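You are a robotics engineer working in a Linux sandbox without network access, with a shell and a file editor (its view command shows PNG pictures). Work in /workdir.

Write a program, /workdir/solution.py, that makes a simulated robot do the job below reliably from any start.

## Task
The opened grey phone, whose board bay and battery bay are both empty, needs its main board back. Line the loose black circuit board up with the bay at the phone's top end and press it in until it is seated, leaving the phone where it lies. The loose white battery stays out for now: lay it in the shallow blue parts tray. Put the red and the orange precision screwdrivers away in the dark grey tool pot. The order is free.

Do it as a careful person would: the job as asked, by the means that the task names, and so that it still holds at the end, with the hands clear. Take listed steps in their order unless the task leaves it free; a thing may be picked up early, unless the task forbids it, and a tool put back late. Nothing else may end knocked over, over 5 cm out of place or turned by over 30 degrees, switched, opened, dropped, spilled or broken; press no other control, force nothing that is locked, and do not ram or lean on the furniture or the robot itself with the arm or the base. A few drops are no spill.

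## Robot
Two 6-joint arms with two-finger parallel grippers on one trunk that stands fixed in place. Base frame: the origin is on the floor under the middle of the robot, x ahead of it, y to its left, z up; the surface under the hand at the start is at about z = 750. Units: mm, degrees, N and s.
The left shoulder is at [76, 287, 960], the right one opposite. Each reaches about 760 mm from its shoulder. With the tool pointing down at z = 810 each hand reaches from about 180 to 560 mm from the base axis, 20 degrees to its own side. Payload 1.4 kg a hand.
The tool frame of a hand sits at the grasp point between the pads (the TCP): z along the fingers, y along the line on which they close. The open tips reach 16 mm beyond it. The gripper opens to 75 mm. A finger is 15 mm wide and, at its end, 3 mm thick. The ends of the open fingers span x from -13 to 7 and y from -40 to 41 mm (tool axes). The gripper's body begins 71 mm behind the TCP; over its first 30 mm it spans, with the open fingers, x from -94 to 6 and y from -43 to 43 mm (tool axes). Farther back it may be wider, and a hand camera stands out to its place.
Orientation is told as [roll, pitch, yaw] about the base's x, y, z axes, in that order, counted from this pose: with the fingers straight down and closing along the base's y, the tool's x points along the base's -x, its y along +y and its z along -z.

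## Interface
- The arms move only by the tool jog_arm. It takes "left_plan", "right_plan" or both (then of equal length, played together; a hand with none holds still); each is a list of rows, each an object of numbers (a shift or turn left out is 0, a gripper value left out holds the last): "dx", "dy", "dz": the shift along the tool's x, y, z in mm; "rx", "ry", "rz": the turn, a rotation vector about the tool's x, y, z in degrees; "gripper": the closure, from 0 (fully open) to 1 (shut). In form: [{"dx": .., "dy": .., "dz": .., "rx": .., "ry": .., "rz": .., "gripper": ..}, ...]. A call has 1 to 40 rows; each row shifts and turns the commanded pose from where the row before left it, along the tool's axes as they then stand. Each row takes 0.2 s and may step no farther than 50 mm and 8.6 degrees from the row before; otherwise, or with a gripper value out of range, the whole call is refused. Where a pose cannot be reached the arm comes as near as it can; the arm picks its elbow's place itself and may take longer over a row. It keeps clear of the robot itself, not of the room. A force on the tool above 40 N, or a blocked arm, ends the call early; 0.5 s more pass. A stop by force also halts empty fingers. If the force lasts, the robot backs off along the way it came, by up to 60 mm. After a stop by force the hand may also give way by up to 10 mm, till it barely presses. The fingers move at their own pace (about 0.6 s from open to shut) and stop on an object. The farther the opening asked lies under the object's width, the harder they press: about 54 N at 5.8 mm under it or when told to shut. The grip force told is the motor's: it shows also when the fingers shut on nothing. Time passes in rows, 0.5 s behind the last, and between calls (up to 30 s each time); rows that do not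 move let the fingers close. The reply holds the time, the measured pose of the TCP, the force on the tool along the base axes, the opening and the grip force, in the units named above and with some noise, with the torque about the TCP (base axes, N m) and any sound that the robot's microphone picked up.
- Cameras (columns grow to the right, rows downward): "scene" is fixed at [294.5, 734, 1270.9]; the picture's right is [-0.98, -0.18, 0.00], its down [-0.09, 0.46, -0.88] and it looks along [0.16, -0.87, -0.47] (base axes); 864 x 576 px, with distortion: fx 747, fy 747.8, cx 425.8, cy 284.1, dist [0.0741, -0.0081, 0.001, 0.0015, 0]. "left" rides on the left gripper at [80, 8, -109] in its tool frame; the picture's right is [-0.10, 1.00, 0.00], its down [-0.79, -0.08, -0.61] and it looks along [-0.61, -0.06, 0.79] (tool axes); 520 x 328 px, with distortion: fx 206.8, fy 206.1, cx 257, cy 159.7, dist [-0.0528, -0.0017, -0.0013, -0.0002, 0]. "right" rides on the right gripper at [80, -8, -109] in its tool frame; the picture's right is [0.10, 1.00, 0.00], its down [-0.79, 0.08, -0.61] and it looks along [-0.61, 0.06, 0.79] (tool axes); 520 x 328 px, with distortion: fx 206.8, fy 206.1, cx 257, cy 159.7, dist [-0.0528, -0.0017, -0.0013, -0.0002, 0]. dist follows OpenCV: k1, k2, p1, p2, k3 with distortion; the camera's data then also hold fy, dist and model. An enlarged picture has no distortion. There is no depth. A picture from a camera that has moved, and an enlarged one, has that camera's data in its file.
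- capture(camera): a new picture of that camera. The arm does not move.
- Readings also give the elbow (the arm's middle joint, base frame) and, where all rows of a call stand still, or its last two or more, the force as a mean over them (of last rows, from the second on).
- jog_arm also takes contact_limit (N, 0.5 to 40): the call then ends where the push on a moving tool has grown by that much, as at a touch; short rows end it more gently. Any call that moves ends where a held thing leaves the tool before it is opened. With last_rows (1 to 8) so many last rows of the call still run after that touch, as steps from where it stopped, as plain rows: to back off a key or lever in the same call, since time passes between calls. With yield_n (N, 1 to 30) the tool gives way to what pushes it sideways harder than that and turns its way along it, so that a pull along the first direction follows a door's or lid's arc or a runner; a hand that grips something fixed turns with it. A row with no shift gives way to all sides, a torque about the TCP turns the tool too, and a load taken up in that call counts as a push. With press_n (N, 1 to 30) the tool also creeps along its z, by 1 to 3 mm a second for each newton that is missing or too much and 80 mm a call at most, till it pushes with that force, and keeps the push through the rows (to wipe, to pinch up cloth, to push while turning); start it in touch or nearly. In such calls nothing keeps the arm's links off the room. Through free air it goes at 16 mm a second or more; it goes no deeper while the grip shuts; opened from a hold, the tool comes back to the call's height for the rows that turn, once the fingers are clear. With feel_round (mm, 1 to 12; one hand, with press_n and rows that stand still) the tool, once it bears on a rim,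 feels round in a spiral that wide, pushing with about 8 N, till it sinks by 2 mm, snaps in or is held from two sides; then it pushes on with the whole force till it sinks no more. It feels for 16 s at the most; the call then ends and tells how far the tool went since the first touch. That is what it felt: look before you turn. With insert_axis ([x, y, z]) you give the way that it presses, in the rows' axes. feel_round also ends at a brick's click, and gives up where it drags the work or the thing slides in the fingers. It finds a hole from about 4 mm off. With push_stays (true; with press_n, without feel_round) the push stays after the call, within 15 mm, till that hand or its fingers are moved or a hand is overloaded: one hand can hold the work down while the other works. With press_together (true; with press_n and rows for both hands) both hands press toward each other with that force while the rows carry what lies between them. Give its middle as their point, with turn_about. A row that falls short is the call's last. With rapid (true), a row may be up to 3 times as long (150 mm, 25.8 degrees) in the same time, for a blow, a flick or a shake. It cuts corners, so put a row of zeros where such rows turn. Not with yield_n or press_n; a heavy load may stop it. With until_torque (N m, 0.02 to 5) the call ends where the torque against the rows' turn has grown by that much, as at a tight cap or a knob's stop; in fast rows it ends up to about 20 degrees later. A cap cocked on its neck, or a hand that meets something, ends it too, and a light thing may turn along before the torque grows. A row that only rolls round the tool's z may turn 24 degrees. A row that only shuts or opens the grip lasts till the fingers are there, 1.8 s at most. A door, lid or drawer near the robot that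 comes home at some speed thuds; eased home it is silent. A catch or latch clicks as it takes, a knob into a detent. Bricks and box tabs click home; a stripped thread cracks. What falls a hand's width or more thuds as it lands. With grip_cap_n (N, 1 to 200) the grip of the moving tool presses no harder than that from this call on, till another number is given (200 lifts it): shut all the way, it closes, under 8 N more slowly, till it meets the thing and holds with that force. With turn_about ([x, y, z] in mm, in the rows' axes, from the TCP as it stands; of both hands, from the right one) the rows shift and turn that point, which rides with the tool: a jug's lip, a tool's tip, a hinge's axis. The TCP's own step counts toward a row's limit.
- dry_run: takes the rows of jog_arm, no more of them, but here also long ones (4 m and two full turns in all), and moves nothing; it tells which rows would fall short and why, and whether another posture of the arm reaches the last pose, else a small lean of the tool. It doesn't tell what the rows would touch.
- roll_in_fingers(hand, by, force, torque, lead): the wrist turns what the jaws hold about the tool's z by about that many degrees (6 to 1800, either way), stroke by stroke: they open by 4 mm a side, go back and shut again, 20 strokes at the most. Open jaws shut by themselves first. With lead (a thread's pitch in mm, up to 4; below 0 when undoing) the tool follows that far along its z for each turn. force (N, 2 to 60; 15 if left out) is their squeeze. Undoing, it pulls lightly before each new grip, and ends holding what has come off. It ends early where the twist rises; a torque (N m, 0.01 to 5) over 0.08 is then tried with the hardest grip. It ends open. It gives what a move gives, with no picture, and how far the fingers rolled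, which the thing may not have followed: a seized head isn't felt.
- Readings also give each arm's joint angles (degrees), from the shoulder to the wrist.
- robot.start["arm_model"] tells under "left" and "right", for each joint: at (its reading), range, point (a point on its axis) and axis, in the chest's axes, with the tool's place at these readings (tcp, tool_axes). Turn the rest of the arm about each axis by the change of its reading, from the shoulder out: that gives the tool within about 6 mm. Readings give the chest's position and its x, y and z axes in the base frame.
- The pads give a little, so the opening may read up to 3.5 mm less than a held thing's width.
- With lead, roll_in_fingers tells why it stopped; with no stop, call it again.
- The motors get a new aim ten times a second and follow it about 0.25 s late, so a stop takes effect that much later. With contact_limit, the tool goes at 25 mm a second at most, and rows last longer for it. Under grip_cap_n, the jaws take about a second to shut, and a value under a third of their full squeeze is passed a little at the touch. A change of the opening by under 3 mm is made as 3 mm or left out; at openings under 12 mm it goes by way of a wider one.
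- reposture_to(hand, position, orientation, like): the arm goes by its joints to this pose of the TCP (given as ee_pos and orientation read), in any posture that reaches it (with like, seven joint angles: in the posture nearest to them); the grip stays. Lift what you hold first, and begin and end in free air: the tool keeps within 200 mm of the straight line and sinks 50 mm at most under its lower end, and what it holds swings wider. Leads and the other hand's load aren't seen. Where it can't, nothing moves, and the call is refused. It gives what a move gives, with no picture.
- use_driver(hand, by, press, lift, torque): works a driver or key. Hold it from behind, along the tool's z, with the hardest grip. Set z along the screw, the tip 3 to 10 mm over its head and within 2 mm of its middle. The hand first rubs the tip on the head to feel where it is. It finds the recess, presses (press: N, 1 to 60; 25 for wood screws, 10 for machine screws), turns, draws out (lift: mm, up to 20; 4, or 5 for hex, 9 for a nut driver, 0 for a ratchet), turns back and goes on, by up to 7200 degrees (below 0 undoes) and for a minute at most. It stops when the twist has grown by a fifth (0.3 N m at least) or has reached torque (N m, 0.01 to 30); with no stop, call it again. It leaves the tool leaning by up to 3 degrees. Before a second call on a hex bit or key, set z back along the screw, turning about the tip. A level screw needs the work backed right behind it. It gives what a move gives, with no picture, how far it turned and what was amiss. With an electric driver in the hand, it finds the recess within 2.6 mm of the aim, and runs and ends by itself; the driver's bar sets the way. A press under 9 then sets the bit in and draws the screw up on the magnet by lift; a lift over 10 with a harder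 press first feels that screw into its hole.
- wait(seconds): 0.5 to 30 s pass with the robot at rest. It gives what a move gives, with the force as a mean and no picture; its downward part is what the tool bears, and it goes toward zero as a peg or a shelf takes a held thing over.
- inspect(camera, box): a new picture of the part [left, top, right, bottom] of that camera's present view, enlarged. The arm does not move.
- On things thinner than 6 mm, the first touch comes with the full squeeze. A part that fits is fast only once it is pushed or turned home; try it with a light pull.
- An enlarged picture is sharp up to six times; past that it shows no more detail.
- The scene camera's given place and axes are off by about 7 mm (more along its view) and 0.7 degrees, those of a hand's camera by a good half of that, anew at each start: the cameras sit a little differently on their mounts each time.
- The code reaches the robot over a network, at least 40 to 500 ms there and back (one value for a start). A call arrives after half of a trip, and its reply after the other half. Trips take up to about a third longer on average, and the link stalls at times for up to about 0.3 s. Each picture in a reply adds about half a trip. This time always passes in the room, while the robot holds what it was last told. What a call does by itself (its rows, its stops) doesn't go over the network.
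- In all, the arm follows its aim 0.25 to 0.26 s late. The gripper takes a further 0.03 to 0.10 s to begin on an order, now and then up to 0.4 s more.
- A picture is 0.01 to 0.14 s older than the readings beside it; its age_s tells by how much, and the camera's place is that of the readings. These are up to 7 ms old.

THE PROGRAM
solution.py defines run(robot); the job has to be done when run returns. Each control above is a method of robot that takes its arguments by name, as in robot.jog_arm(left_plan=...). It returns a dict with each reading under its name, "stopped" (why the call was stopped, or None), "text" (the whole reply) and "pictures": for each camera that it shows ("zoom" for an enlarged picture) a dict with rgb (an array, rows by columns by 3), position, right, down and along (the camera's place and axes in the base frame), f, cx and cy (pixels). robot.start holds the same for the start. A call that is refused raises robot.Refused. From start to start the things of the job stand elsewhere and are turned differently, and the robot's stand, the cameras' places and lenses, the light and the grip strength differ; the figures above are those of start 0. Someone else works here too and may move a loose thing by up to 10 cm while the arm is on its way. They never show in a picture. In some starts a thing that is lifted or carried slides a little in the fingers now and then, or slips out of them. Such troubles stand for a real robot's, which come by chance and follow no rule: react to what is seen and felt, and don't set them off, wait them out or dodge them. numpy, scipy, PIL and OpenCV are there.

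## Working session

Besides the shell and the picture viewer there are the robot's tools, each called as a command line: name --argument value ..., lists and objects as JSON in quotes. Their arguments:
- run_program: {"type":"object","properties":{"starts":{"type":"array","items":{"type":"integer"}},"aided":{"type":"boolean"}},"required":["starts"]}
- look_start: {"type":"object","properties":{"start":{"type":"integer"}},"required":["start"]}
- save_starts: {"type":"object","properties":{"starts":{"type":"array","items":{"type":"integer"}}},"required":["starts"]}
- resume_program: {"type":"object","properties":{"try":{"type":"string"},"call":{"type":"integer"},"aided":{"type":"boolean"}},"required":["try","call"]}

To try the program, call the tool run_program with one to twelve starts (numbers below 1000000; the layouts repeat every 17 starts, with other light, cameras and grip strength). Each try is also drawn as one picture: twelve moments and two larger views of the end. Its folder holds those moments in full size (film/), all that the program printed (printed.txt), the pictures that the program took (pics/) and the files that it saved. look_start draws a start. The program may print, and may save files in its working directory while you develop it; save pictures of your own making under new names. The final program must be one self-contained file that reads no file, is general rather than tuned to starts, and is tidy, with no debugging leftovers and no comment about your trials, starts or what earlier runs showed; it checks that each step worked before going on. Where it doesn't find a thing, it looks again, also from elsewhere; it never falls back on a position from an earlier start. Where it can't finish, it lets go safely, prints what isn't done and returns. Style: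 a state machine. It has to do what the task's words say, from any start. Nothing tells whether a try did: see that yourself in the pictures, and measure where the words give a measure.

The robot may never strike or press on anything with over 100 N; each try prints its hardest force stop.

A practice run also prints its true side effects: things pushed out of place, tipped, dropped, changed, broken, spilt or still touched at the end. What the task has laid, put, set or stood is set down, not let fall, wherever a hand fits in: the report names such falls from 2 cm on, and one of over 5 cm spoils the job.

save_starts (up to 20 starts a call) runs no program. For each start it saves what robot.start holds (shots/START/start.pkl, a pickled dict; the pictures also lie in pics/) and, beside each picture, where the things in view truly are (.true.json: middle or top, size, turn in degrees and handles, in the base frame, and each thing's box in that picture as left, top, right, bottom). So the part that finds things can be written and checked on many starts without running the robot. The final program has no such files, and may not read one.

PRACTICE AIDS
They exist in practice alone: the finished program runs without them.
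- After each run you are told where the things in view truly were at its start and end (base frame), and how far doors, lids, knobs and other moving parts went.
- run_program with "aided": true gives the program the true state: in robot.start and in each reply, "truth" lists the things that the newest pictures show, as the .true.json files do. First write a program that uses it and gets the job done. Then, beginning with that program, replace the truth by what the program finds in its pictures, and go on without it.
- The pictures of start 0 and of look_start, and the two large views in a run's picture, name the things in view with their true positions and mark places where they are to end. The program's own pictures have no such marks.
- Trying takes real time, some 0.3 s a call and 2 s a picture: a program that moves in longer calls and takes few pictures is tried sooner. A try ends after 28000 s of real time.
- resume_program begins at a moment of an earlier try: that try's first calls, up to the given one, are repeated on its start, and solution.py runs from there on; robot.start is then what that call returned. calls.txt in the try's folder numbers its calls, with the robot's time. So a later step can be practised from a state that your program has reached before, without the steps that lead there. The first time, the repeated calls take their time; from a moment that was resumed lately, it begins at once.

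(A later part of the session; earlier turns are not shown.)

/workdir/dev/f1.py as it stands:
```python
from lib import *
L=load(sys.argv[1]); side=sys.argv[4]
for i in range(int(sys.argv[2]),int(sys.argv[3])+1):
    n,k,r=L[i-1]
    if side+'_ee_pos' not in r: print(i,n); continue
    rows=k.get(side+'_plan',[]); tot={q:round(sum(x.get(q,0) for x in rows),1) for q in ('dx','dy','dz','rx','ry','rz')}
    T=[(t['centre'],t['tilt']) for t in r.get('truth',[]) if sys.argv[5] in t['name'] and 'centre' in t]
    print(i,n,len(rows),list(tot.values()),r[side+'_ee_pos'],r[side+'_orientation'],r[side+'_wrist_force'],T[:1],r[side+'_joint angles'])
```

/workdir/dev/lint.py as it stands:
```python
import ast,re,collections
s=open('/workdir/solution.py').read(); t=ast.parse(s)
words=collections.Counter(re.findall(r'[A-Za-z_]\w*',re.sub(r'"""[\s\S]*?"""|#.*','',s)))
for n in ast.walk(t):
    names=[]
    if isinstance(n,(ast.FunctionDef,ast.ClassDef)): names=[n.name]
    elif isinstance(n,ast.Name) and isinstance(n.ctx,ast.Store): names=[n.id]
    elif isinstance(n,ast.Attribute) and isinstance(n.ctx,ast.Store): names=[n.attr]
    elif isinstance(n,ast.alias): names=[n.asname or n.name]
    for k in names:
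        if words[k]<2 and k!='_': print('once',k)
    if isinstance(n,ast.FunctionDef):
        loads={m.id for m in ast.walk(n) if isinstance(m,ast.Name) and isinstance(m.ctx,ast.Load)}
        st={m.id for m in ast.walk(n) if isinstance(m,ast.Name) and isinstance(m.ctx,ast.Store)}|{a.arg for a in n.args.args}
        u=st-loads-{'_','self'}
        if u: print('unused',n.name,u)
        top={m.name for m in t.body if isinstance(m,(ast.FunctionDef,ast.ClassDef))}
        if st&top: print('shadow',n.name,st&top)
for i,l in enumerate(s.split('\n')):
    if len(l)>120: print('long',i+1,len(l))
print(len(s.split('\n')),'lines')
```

```bash
cd /workdir; cp dev/final_v2.py solution.py; awk '{printf "%s:%s%s ", $1, substr($4,1,1), ""} NR==200{exit}' runs/034_start310/calls.txt | fold -w 220; echo; sed -n 1,2p runs/034_start310/calls.txt; grep -v scenepot runs/036_start310/dev.txt | grep -B3 -A8 " PRESS" | cut -c1-170; cd dev; n=$(grep " PRESS" ../runs/036_start310/dev.txt | head -1 | awk '{print $1}'); python3 f1.py 036_start310 $((n+2)) $((n+16)) left "black main" | cut -c1-215
```

```text
1:j 2:j 3:i 4:c 5:i 6:i 7:i 8:i 9:i 10:i 11:i 12:i 13:i 14:i 15:i 16:i 17:i 18:i 19:i 20:i 21:i 22:i 23:i 24:j 25:j 26:i 27:c 28:i 29:i 30:i 31:i 32:i 33:i 34:i 35:i 36:i 37:i 38:i 39:i 40:i 41:j 42:j 43:c 44:i 45:i 46:i
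 47:j 48:j 49:i 50:c 51:i 52:j 53:j 54:i 55:c 56:j 57:i 58:j 59:i 60:j 61:i 62:j 63:j 64:j 65:j 66:j 67:i 68:j 69:i 70:i 71:j 72:i 73:j 74:j 75:j 76:j 77:j 78:j 79:j 80:j 81:j 82:j 83:j 84:i 85:j 86:i 87:j 88:j 89:j 90:j
 91:j 92:j 93:j 94:j 95:j 96:j 97:j 98:i 99:j 100:j 101:j 102:j 103:j 104:j 105:j 106:j 107:j 108:j 109:j 110:i 111:j 112:j 113:j 114:j 115:j 116:j 117:i 118:j 119:j 120:r 121:j 122:i 123:j 124:j 125:j 126:j 127:j 128:j 
129:j 130:j 131:j 132:j 133:j 134:j 135:j 136:j 137:j 138:j 139:j 140:r 141:j 142:j 143:i 144:j 145:i 146:i 147:j 148:i 149:j 150:i 151:i 152:i 153:j 154:j 155:j 156:j 157:j 158:j 159:j 160:j 161:j 162:j 163:j 164:j 165:
j 166:j 167:r 168:j 169:j 170:i 171:j 172:i 173:i 174:j 175:i 176:j 177:i 178:i 179:i 180:j 181:j 182:j 183:j 184:j 185:j 186:j 187:j 188:j 189:j 190:j 191:j 192:j 193:j 194:j 195:j 196:i 197:j 198:i 199:c 200:i 
1 4.6 s jog_arm
2 8.2 s jog_arm
 79   release [471.3 19.9 777.2 | 0.1 -25.1 -0.2] 64.0
 83 CHECK_BAY main board
 84   bay [0.7 -0.5 5.4 | 0.2 -2.1 0.3] sup 0.76 sh 1.00 ph sup 0.99 sh 0.38 X0 (array([0., 0., 3.]), 0.0, 0, [754.0, 759.0])
 84 PRESS main board
 88   touch [-0.9 -0.8 -1. ] [4.1, -3.8, 4.9]
 94    !! ['heard: snap'] [-0.5, 0.2, 21.3]
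 97 CHECK_BAY main board
 98   bay [0.6 -0.4 4.7 | 0.5 -3.3 0.5] sup 0.77 sh 1.00 ph sup 1.00 sh 0.43 X0 (array([0., 0., 2.]), 0.0, 0, [753.0, 757.0])
 98 PRINT the main board has snapped into its bay
 98 LOCATE red screwdriver
101    wide red screwdriver 0.26(455,256) 0.15(457,4) 0.13(505,242)
102   sight l red screwdriver NO m 0.36 None [455.9 256.8 754.5]
86 jog_arm 6 [2.1, 3.3, 20.0, -0.8, 11.8, 0.2] [483.5, 11.4, 787.6] [-2.3, -15.2, 1.7] [-9.0, 6.2, 1.1] [([482.0, 20.0, 756.0], 0)] [33.7, 59.0, 0.0, 59.5, 47.6, 96.8, 34.3]
87 jog_arm 5 [3.8, 0.1, 12.3, -0.2, -0.3, -0.4] [483.5, 11.5, 778.8] [-2.2, -15.3, 1.9] [-1.8, 0.7, 2.5] [([482.0, 20.0, 756.0], 0)] [33.8, 59.7, 0.0, 60.4, 46.2, 97.0, 34.5]
88 jog_arm 1 [12.0, 7.4, 8.1, -2.0, 2.0, 0.7] [482.9, 11.7, 777.7] [-2.1, -15.2, 1.8] [4.1, -3.8, 4.9] [([482.0, 20.0, 756.0], 0)] [33.8, 59.8, 0.0, 60.4, 46.2, 97.0, 34.5]
89 jog_arm 2 [13.5, 7.4, 13.2, -1.7, 2.3, 0.7] [482.1, 12.1, 776.8] [-2.0, -15.1, 1.8] [-3.9, 2.6, 6.5] [([482.0, 20.0, 756.0], 0)] [33.8, 59.8, 0.0, 60.5, 46.2, 97.1, 34.5]
90 jog_arm 2 [9.4, 5.1, 9.3, -1.2, 1.7, 0.3] [481.8, 11.6, 775.7] [-1.9, -15.0, 1.7] [0.1, -0.9, 10.5] [([482.0, 20.0, 756.0], 0)] [33.9, 60.0, 0.0, 60.5, 46.2, 97.1, 34.5]
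91 jog_arm 2 [8.3, 6.5, 9.6, -1.2, 1.7, 0.1] [481.6, 12.1, 774.9] [-1.8, -14.8, 1.6] [-3.5, 2.2, 14.2] [([482.0, 20.0, 756.0], 0)] [33.8, 60.1, 0.0, 60.4, 46.2, 97.0, 34.4]
92 jog_arm 2 [9.2, 4.9, 9.3, -1.2, 1.7, 0.3] [481.4, 12.4, 773.9] [-1.8, -14.8, 1.6] [-0.2, -0.6, 16.7] [([482.0, 20.0, 756.0], 0)] [33.8, 60.2, 0.0, 60.4, 46.3, 97.0, 34.4]
93 jog_arm 2 [10.1, 3.5, 9.1, -1.2, 1.6, 0.5] [479.8, 11.9, 773.2] [-1.6, -14.5, 1.4] [-3.4, 2.0, 18.7] [([482.0, 20.0, 756.0], 0)] [34.0, 60.4, 0.0, 60.3, 46.5, 97.1, 34.4]
94 jog_arm 2 [8.1, 6.1, 9.5, -1.2, 1.7, 0.1] [480.0, 12.5, 771.3] [-1.6, -14.5, 1.5] [-0.5, 0.2, 21.3] [([482.0, 20.0, 755.0], 0)] [33.9, 60.5, 0.0, 60.4, 46.3, 97.0, 34.4]
95 jog_arm 3 [-65.6, -38.6, -74.6, 9.4, -12.5, -2.0] [481.1, 10.4, 778.1] [-1.9, -15.0, 1.6] [2.0, -2.3, 0.3] [([482.0, 20.0, 755.0], 0)] [34.0, 59.7, 0.0, 60.4, 46.4, 97.1, 34.5]
96 jog_arm 5 [-13.1, -4.5, -38.7, 0.7, -1.1, -0.2] [483.1, 10.5, 803.2] [-1.8, -14.9, 1.6] [3.0, -2.6, -1.4] [([482.0, 20.0, 755.0], 0)] [33.9, 58.7, 0.0, 56.5, 51.6, 97.1, 34.5]
97 jog_arm 2 [0, 0, 0, 0, 0, 0] [483.6, 9.9, 804.4] [-1.9, -14.9, 1.6] [2.0, -1.4, -1.5] [([482.0, 20.0, 755.0], 0)] [33.9, 58.6, 0.0, 56.4, 51.6, 97.0, 34.5]
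98 inspect
99 jog_arm 14 [138.4, 131.4, -231.8, 0.1, 8.7, -0.6] [297.7, 142.9, 1006.9] [-2.2, -7.2, 1.8] [3.0, -2.6, 1.2] [([482.0, 20.0, 755.0], 0)] [30.0, 4.4, 0.0, 93.1, 75.2, 92.0, 31.5]
100 inspect
```

```bash
cd /workdir && cmp solution.py dev/final_v2.py && echo SAME && wc -l solution.py && ls runs | tail -30 && python3 dev/lint.py 2>&1 | tail -5
```

```text
SAME
1962 solution.py
031_start217
031_start218
031_start219
031_start220
031_start226
032_start221
032_start222
032_start223
032_start224
032_start225
032_start227
032_start228
032_start229
033_start224
033_start228
033_start229
034_start300
034_start301
034_start302
034_start303
034_start304
034_start305
034_start306
034_start307
034_start308
034_start309
034_start310
034_start311
035_start307
036_start310
unused edges {'eye'}
unused features {'grain'}
1963 lines
```

```bash
cd /workdir && sed -n 1,420p solution.py
```

```text
"""Seat a phone's main board, lay its battery in the tray and put two screwdrivers in the pot.

Things are found by matching simple models of them to the pictures. Every fit of a thing that
lies flat also tells how the arm truly stands, which corrects its readings. Lengths are in mm,
angles in degrees, and poses are 4 x 4 matrices in the base frame unless they are named otherwise.
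"""
import copy
import functools
import itertools
from collections import Counter
from dataclasses import dataclass, replace

import cv2
import numpy as np
from numpy.linalg import inv, norm
from scipy.optimize import least_squares
from scipy.spatial.transform import Rotation

TABLE = 750.0
SIDES = ("left", "right")


class Setback(Exception):
    """A step did not work; the state machine lets go and looks again."""


# ---------------------------------------------------------------- poses

def rigid(shift=(0, 0, 0), turn=(0, 0, 0)):
    """Pose from a shift and a rotation vector."""
    pose = np.eye(4)
    pose[:3, :3] = cv2.Rodrigues(np.radians(np.array(turn, float)))[0]
    pose[:3, 3] = shift
    return pose


def lying(x, y, yaw):
    """Pose of a thing that lies on the table."""
    return rigid((x, y, TABLE), (0, 0, yaw))


def from_axes(position, axes):
    u, _, vt = np.linalg.svd(np.array(axes, float).T)
    pose = rigid(position)
    pose[:3, :3] = u @ vt
    return pose


def pointing(yaw=0.0, lean=0.0, roll=0.0):
    """The tool's turn: fingers down, then leaning away from its camera and rolled sideways."""
    return (rigid(turn=(0, 0, yaw)) @ rigid(turn=(roll, 0, 0)) @ rigid(turn=(0, -lean, 0))
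            @ np.diag([-1.0, 1.0, -1.0, 1.0]))


def apply(pose, points):
    return np.asarray(points, float) @ pose[:3, :3].T + pose[:3, 3]


def raised(pose, height):
    return rigid((0, 0, height)) @ pose


def turn_of(pose):
    return Rotation.from_matrix(pose[:3, :3]).as_rotvec(degrees=True)


def heading(vector):
    return float(np.degrees(np.arctan2(vector[1], vector[0])))


def yaw_of(pose):
    return heading(pose[:2, 0])


def tilt_of(pose):
    return heading((pose[2, 2], norm(pose[:2, 2])))


def propped(pose):
    """Whether a thing at this pose lies on something else than the table."""
    return abs(pose[2, 3] - TABLE) + tilt_of(pose) > 0.1


def gap(a, b):
    """Level distance between two poses."""
    return float(norm(a[:2, 3] - b[:2, 3]))


def line(start, end, spacing):
    return np.linspace(start, end, int(norm(np.subtract(end, start)) / spacing) + 2)


# ---------------------------------------------------------------- what the things look like

MAT = (88, 98, 118)
COLOUR_AXES = np.array([[0.2, 0.2, 0.2], [1.0, -1.0, 0.0], [0.5, 0.5, -1.0]], np.float32)


def tones(rgb):
    """Logarithmic brightness and two colour axes; a colour cast only shifts them."""
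    return np.log(np.asarray(rgb, np.float32) + 14) @ COLOUR_AXES.T


@dataclass
class Contour:
    """Points on edges, the edges' directions, the colour step from right to left of each, and how
    far the real edges may lie from them."""
    points: np.ndarray
    along: np.ndarray
    steps: np.ndarray
    slack: float = 0.35


def colour_step(inside, outside):
    inside, outside = np.asarray(inside, float), np.asarray(outside, float)
    return (inside - outside) @ COLOUR_AXES.T / ((inside + outside).mean(-1, keepdims=True) / 2 + 14)


def outline(x0, x1, y0, y1, radius, spacing):
    """Evenly spaced points, anticlockwise round a rounded rectangle, and their directions."""
    corners = ((x1 - radius, y1 - radius), (x0 + radius, y1 - radius),
               (x0 + radius, y0 + radius), (x1 - radius, y0 + radius))
    arcs = [np.radians(90 * k + np.linspace(0, 90, 7)) for k in range(4)]
    ring = np.vstack([c + radius * np.c_[np.cos(a), np.sin(a)] for c, a in zip(corners, arcs)])
    ring = np.vstack([ring, ring[:1]])
    length = np.r_[0, np.cumsum(norm(np.diff(ring, axis=0), axis=1))]
    count = max(10, int(length[-1] / spacing))

    def at(shift):
        s = ((np.arange(count) + 0.5) * length[-1] / count + shift) % length[-1]
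        return np.c_[np.interp(s, length, ring[:, 0]), np.interp(s, length, ring[:, 1])]

    along = at(0.2) - at(-0.2)
    return at(0.0), along / norm(along, axis=1, keepdims=True)


class Part:
    """A thing as coloured patches (x0, x1, y0, y1, corner radius, height, colour, sharp), seen
    from above and painted in their order. The first patch or `box` gives its outline. `level` is
    the height of what is seen, `top` that of the thing, and `grain` the size of telling detail.
    A match must score LIKELY in a whole view to earn a close look, and there KNOWN at the thing's
    last place or NEW elsewhere; then the share SUPPORT of its edges must be found."""

    FINE, MARGIN, REACH, GROUND = 0.2, 6, 4, MAT
    LIKELY, KNOWN, NEW, SUPPORT = 0.12, 0.15, 0.4, 0.6
    YAWS, STRETCHES = np.arange(0, 360, 6), (1.0,)

    def __init__(self, name, patches, level, top, grain, spacing=1.5, box=None):
        self.name, self.level, self.top, self.grain = name, level, top, grain
        box = np.array(box or patches[0][:4], float).reshape(2, 2)
        self.middle, self.half = box.mean(1), np.diff(box).ravel() / 2
        self.radius = float(norm(self.half))
        self.size = 2 * (self.half + self.MARGIN)
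        self.paint = np.full((*np.round(self.size / self.FINE).astype(int), 3), self.GROUND, np.uint8)
        owner = np.full(self.paint.shape[:2], -1, np.int16)
        for k, patch in enumerate(patches):
            ring = np.round(self.cell(outline(*patch[:5], self.FINE)[0])[:, ::-1]).astype(np.int32)
            cv2.fillPoly(self.paint, [ring], patch[6])
            cv2.fillPoly(owner, [ring], k)
        points, along, steps = [], [], []
        for k, patch in enumerate(patches):
            ring, way = outline(*patch[:5], spacing)
            inner, outer = (tuple(np.round(self.cell(ring + s * way[:, ::-1] * (-1, 1))).astype(int).T)
                            for s in (0.5, -0.5))
            step = colour_step(self.paint[inner], self.paint[outer])
            keep = (owner[inner] == k) & (owner[outer] < k) & (norm(step, axis=1) > 0.1) & patch[7]
            points.append(np.c_[ring, np.full(len(ring), patch[5])][keep])
            along.append(np.c_[way, np.zeros(len(way))][keep])
            steps.append(step[keep])
        self.contour = Contour(np.vstack(points), np.vstack(along), np.vstack(steps))

    def cell(self, points):
        return (points - self.middle + self.size / 2) / self.FINE - 0.5

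    def features(self, rgb, grain):
        """What is compared between the template and a picture, both seen from above."""
        image = tones(rgb)
        image[..., 0] -= 0.6 * cv2.GaussianBlur(image[..., 0], (0, 0), 12 / grain)
        return image

    def template(self, grain):
        rows, columns = np.round(self.size / grain).astype(int)
        small = cv2.resize(self.paint, (columns, rows), interpolation=cv2.INTER_AREA)
        return self.features(cv2.GaussianBlur(small.astype(np.float32), (0, 0), 0.8), grain)

    def edges(self, eye):
        """The contour as it is seen from this point of the thing's frame."""
        return self.contour

    def centre(self, pose):
        return apply(pose, (*self.middle, self.level))

    def corners(self, margin=0.0, height=0.0):
        return np.array([(*(self.middle + (self.half + margin) * signs), height)
                         for signs in ((-1, -1), (1, -1), (1, 1), (-1, 1))])

    def block(self):
        return np.vstack([self.corners(0.5, 0), self.corners(0.5, min(self.top, 9))])

    def border(self, margin=0.0):
        corners = self.corners(margin)
        return np.vstack([line(a, b, 8) for a, b in zip(corners, np.roll(corners, 1, 0))])

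    def distance(self, pose, points):
        """Level distance of points from the thing's outline, 0 inside it."""
        local = apply(inv(pose), points)[:, :2]
        return norm(np.maximum(np.abs(local - self.middle) - self.half, 0), axis=1)


class Tray(Part):
    """Known by its blue alone. On the sides that face the camera its outline is its foot."""

    MARGIN, REACH = 18, 9
    YAWS = np.arange(0, 180, 6)

    def features(self, rgb, grain):
        return np.clip(-tones(rgb)[..., 1:].sum(-1, keepdims=True) / 0.2 - 1.8, 0, 1)

    def edges(self, eye):
        points = self.contour.points.copy()
        outward = self.contour.along[:, 1::-1] * (1, -1)
        points[((eye - points)[:, :2] * outward).sum(1) > 0, 2] = 0
        return replace(self.contour, points=points, slack=0.9)


class Wall(Part):
    """The space of a tray's wall alone."""

    def distance(self, pose, points):
        inside = (self.half - 5 - np.abs(apply(inv(pose), points)[:, :2])).min(1)
        return np.maximum(super().distance(pose, points), inside)


class Driver(Part):
    """A screwdriver, known by its handle's hue. Its x runs from the cap's end to the tip."""

    KNOWN = NEW = 0.45
    HANDLE = np.array([(8.5, 3.7), (15, 3.2), (22, 2.9), (35, 3.8), (58, 3.8), (67.5, 2.0)])

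    def __init__(self, name, colour):
        super().__init__(name, [(8.5, 67, -3.5, 3.5, 1, 4.5, colour, True)],
                         level=4.5, top=11, grain=1.5, box=(0, 102, -5.5, 5.5))
        self.hue = tones(colour)[1:]

    def tint(self, rgb):
        """How much of the handle's colour each pixel has, and whether its hue is the handle's."""
        colours = tones(rgb)[..., 1:] / (self.hue @ self.hue)
        along, across = colours @ self.hue, colours @ (self.hue[::-1] * (1, -1))
        return along, np.abs(across) < 0.3 * along + 0.05

    def features(self, rgb, grain):
        along, alike = self.tint(rgb)
        ground = cv2.morphologyEx(along, cv2.MORPH_OPEN, np.ones((int(14 / grain),) * 2))
        return np.float32(alike * np.clip((along - np.maximum(ground, 0)) / 0.35 - 0.45, 0, 1))[..., None]


class Round(Part):
    """An upright tube, known by its thin, lighter rim."""

    GROUND = (42, 42, 45)
    LIKELY, NEW, SUPPORT = 0.24, 0.2, 0.5
    YAWS, STRETCHES = (0,), (0.88, 0.92, 0.96, 1.0, 1.04, 1.08, 1.12)
    WALL = 4.0

    def features(self, rgb, grain):
        light = tones(rgb)[..., 0]
        return np.clip(light - cv2.GaussianBlur(light, (0, 0), 3 / grain), -0.06, 0.06)[..., None]

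    def rings(self, *heights):
        ring = outline(*np.outer(self.half + 3, (-1, 1)).ravel(), self.half[0] + 3, 18)[0]
        return np.array([(x, y, z) for x, y in ring for z in heights])

    def distance(self, pose, points):
        out = norm(np.asarray(points)[:, :2] - pose[:2, 3], axis=1) - self.half[0]
        return np.maximum(np.maximum(out, -out - self.WALL), 0)


class Column(Round):
    """A round space that the hands keep out of."""

    WALL = np.inf


def disc(x, y, radius, height, colour):
    return (x - radius, x + radius, y - radius, y + radius, radius, height, colour, True)


def plates(height, colour, *boxes):
    return [(*box, 0.2, height, colour, True) for box in boxes]


GOLD, BRASS, COPPER, STEEL = (200, 170, 100), (150, 130, 80), (210, 140, 95), (175, 180, 180)
DARK, FRAME, FLOOR, WHITE, PURPLE = (42, 44, 48), (62, 65, 68), (140, 145, 150), (215, 215, 218), (100, 75, 150)

# The board's and the phone's x run toward the phone's top; the phone's origin is its bay's middle.
BOARD = Part("main board", [
    (-23, 23, -33.4, 33.4, 5, 0.3, (50, 58, 72), True),
    *plates(1.3, STEEL, (-15.9, 2.2, -25.9, -10.9), (-17.4, -4.3, -9.7, 7.4), (-11.9, 1.1, 8.7, 25.7)),
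    *plates(2.3, COPPER, (-11.9, 1.6, -24.7, -12.3), (-8, 0.4, 9.6, 22.9)),
    *plates(1.2, STEEL, (-13.8, -4.7, -31.7, -27.1), (-1, 5.3, -30.9, -25.7), (-9.9, -0.8, 26.8, 31.4),
            (13.2, 20.4, -14.8, -8.2), (15.8, 20.5, -24.9, -16.9)),
    *plates(1.8, BRASS, (-21.2, -18.2, -26.3, -18.7), (-21.4, -18.9, -7.9, 5.6), (-20.9, -18.4, 16.8, 26.4),
            (-16, -13.5, 14.3, 22.9), (7.8, 10.4, -25.8, -18.1)),
    (2.6, 5.7, 9.7, 25.2, 0.3, 1.2, STEEL, False),
    (6.7, 18.2, 7.5, 27.6, 2, 3.2, (130, 135, 140), False),
    *[disc(12.8, y, 2.5, 3.3, DARK) for y in (12.75, 22)],
    *[disc(x, y, 1.95, 1, GOLD) for x, y in ((-20.1, -13.05), (-20.1, 12.75), (8.7, -29.85), (5.7, 29.65))],
], level=1.5, top=4, grain=2.0)

PHONE = Part("phone", [
    (-126.5, 25.7, -36, 36, 9, 5, FRAME, False),
    (-102, 23.6, -33.7, 33.7, 4, 3, FLOOR, False),
    (-100.7, -26.45, -31.15, 29.65, 1, 3, (172, 178, 178), True),
    *plates(3.5, FRAME, (-24.55, -23.2, -33.6, 33.6)),
    *plates(3, (55, 55, 57), (-102, -25, 0.8, 13.75)),
    *plates(5.5, (165, 90, 45), (-25.7, -23.45, 1.25, 13.25)),
    (-14.1, 1.9, -17.75, 8.3, 1, 3, (190, 150, 142), True),
    (7.8, 19.7, 6.3, 28.15, 1, 3, DARK, True),
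    (15.25, 22.2, -9.1, 3.65, 1, 3, DARK, True),
    (-123, -105, 5, 33, 2, 4, (45, 90, 65), False),
    (-122, -106, -8.5, 2, 0.3, 5, (190, 120, 65), False),
    (-113, -106, -4, 5, 0.3, 6, WHITE, False),
    *[disc(x, y, 1.78, 3, GOLD) for x, y in
      ((-19.95, -14.65), (-19.95, 12.25), (16.8, -29.55), (8.95, 9.3), (9.85, 30.05))],
], level=3.5, top=6, grain=3.0)

BATTERY = Part("battery", [
    (-31, 31, -36.3, 36.3, 2, 4, WHITE, True),
    (-30.2, -19.3, -36.2, 36.2, 0.5, 4, PURPLE, True),
    (-28, -22, -18, 18, 0.5, 4, (150, 135, 180), False),
    (-11, 23, 10, 18.5, 0.5, 4, (165, 155, 190), False),
    (-14, 26, 26, 32, 0.5, 4, (135, 135, 138), False),
], level=4, top=4, grain=2.5, spacing=2.0)

RED = Driver("red screwdriver", (140, 22, 26))
ORANGE = Driver("orange screwdriver", (175, 110, 22))
TRAY = Tray("tray", [(-60, 60, -47.2, 47.2, 5, 16, (35, 100, 175), True)], level=12, top=16, grain=4.0, spacing=3.0)
TRAY_WALL = Wall("tray's wall", [(-60, 60, -47.2, 47.2, 5, 16, DARK, True)], level=12, top=16, grain=4.0)
POT = Round("tool pot", [disc(0, 0, 35, 80, (72, 74, 82)), disc(0, 0, 31.5, 80, DARK)],
            level=80, top=80, grain=1.6, spacing=3.0)
BOTTLE = Column("bottle", [disc(0, 0, 55, 0, WHITE)], level=162, top=325, grain=4.0)
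POTTED = Column("screwdrivers in the pot", [disc(0, 0, 48, 0, WHITE)], level=80, top=112, grain=4.0)
DRIVERS = (RED, ORANGE)
TRAY_FLOOR, POT_FLOOR, BAY_FLOOR = 2.0, 7.0, 4.5


def room(points, things):
    """How far these points stay from all the things, given as {part: pose}."""
    return min((np.hypot(part.distance(pose, points), np.maximum(points[:, 2] - TABLE - part.top, 0)).min()
                for part, pose in things.items()), default=np.inf)


# ---------------------------------------------------------------- pictures

class Picture:
    """A picture with its lens. `pose` is the camera's; `hidden` marks what the hand covers."""

    def __init__(self, data):
        self.rgb = np.asarray(data["rgb"], np.float32)
        self.focal = np.array([data["f"], data.get("fy", data["f"])], float)
        self.centre = np.array([data["cx"], data["cy"]], float)
        self.dist = np.array(data.get("dist", np.zeros(5)), float)
        self.pose = from_axes(data["position"], [data[k] for k in ("right", "down", "along")])
        self.hidden = np.zeros(self.rgb.shape[:2], np.uint8)
        self.size = np.array(self.hidden.shape[::-1])

    def pixels(self, points):
        """Pixels of points given in the camera's frame."""
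        flat = np.clip(points[..., :2] / np.maximum(points[..., 2:], 1.0), -1.8, 1.8)
        x, y, r2 = flat[..., 0], flat[..., 1], (flat ** 2).sum(-1)
        k1, k2, p1, p2, k3 = self.dist
        gain = 1 + r2 * (k1 + r2 * (k2 + r2 * k3))
        bent = np.stack([x * gain + 2 * p1 * x * y + p2 * (r2 + 2 * x * x),
                         y * gain + p1 * (r2 + 2 * y * y) + 2 * p2 * x * y], -1)
        return bent * self.focal + self.centre

    def project(self, points):
        return self.pixels(apply(inv(self.pose), points))

    def shows(self, pixels, border=2):
        inside = ((pixels >= border) & (pixels < self.size - border)).all(-1)
        cells = np.where(inside[..., None], pixels, 0).astype(int)
        return inside & (self.hidden[cells[..., 1], cells[..., 0]] == 0)

    def box(self, pixels):
        """The part of the view, of the view's own shape, that holds these pixels."""
        half = np.clip((np.ptp(pixels, axis=0) / self.size).max(), 1 / 6, 0.9) * self.size / 2
        middle = np.clip((pixels.min(0) + pixels.max(0)) / 2, half, self.size - half)
        return [int(round(edge)) for edge in np.r_[middle - half, middle + half]]

    def hide(self, points):
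        """Marks the hull of points, given in the camera's frame, as covered."""
        hull = cv2.convexHull(np.round(self.pixels(points)).astype(np.int32))
        cv2.fillConvexPoly(self.hidden, hull, 1)

    def covered_by(self, points):
        """A copy in which the hull of these points of the base frame is hidden too."""
        other = copy.copy(self)
        other.hidden = self.hidden.copy()
        if len(points):
            other.hide(apply(inv(self.pose), points))
        return other

    def sample(self, pixels, rgb=None):
        return cv2.remap(self.rgb if rgb is None else rgb, pixels.astype(np.float32), None,
                         cv2.INTER_LINEAR, borderMode=cv2.BORDER_REPLICATE)

    def plan(self, centre, radius, grain, height):
        """The level plane at this height seen from above (rows along x), and where it shows."""
        ticks = np.arange(-int(radius / grain), int(radius / grain) + 1) * grain
        x, y = np.meshgrid(centre[0] + ticks, centre[1] + ticks, indexing="ij")
        pixels = self.project(np.stack([x, y, np.full_like(x, TABLE + height)], -1))
        detail = grain * self.focal[0] / norm(self.pose[:3, 3] - (*centre, TABLE + height))
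        rgb = cv2.GaussianBlur(self.rgb, (0, 0), max(0.5, 0.5 * detail))
        return self.sample(pixels, rgb), self.shows(pixels)

    def on_level(self, pixels, height):
        """Where the rays of these pixels meet a level plane."""
        lens = np.array([[self.focal[0], 0, self.centre[0]], [0, self.focal[1], self.centre[1]], [0, 0, 1]])
        flat = cv2.undistortPoints(np.array(pixels, float).reshape(-1, 1, 2), lens, self.dist)[:, 0]
```

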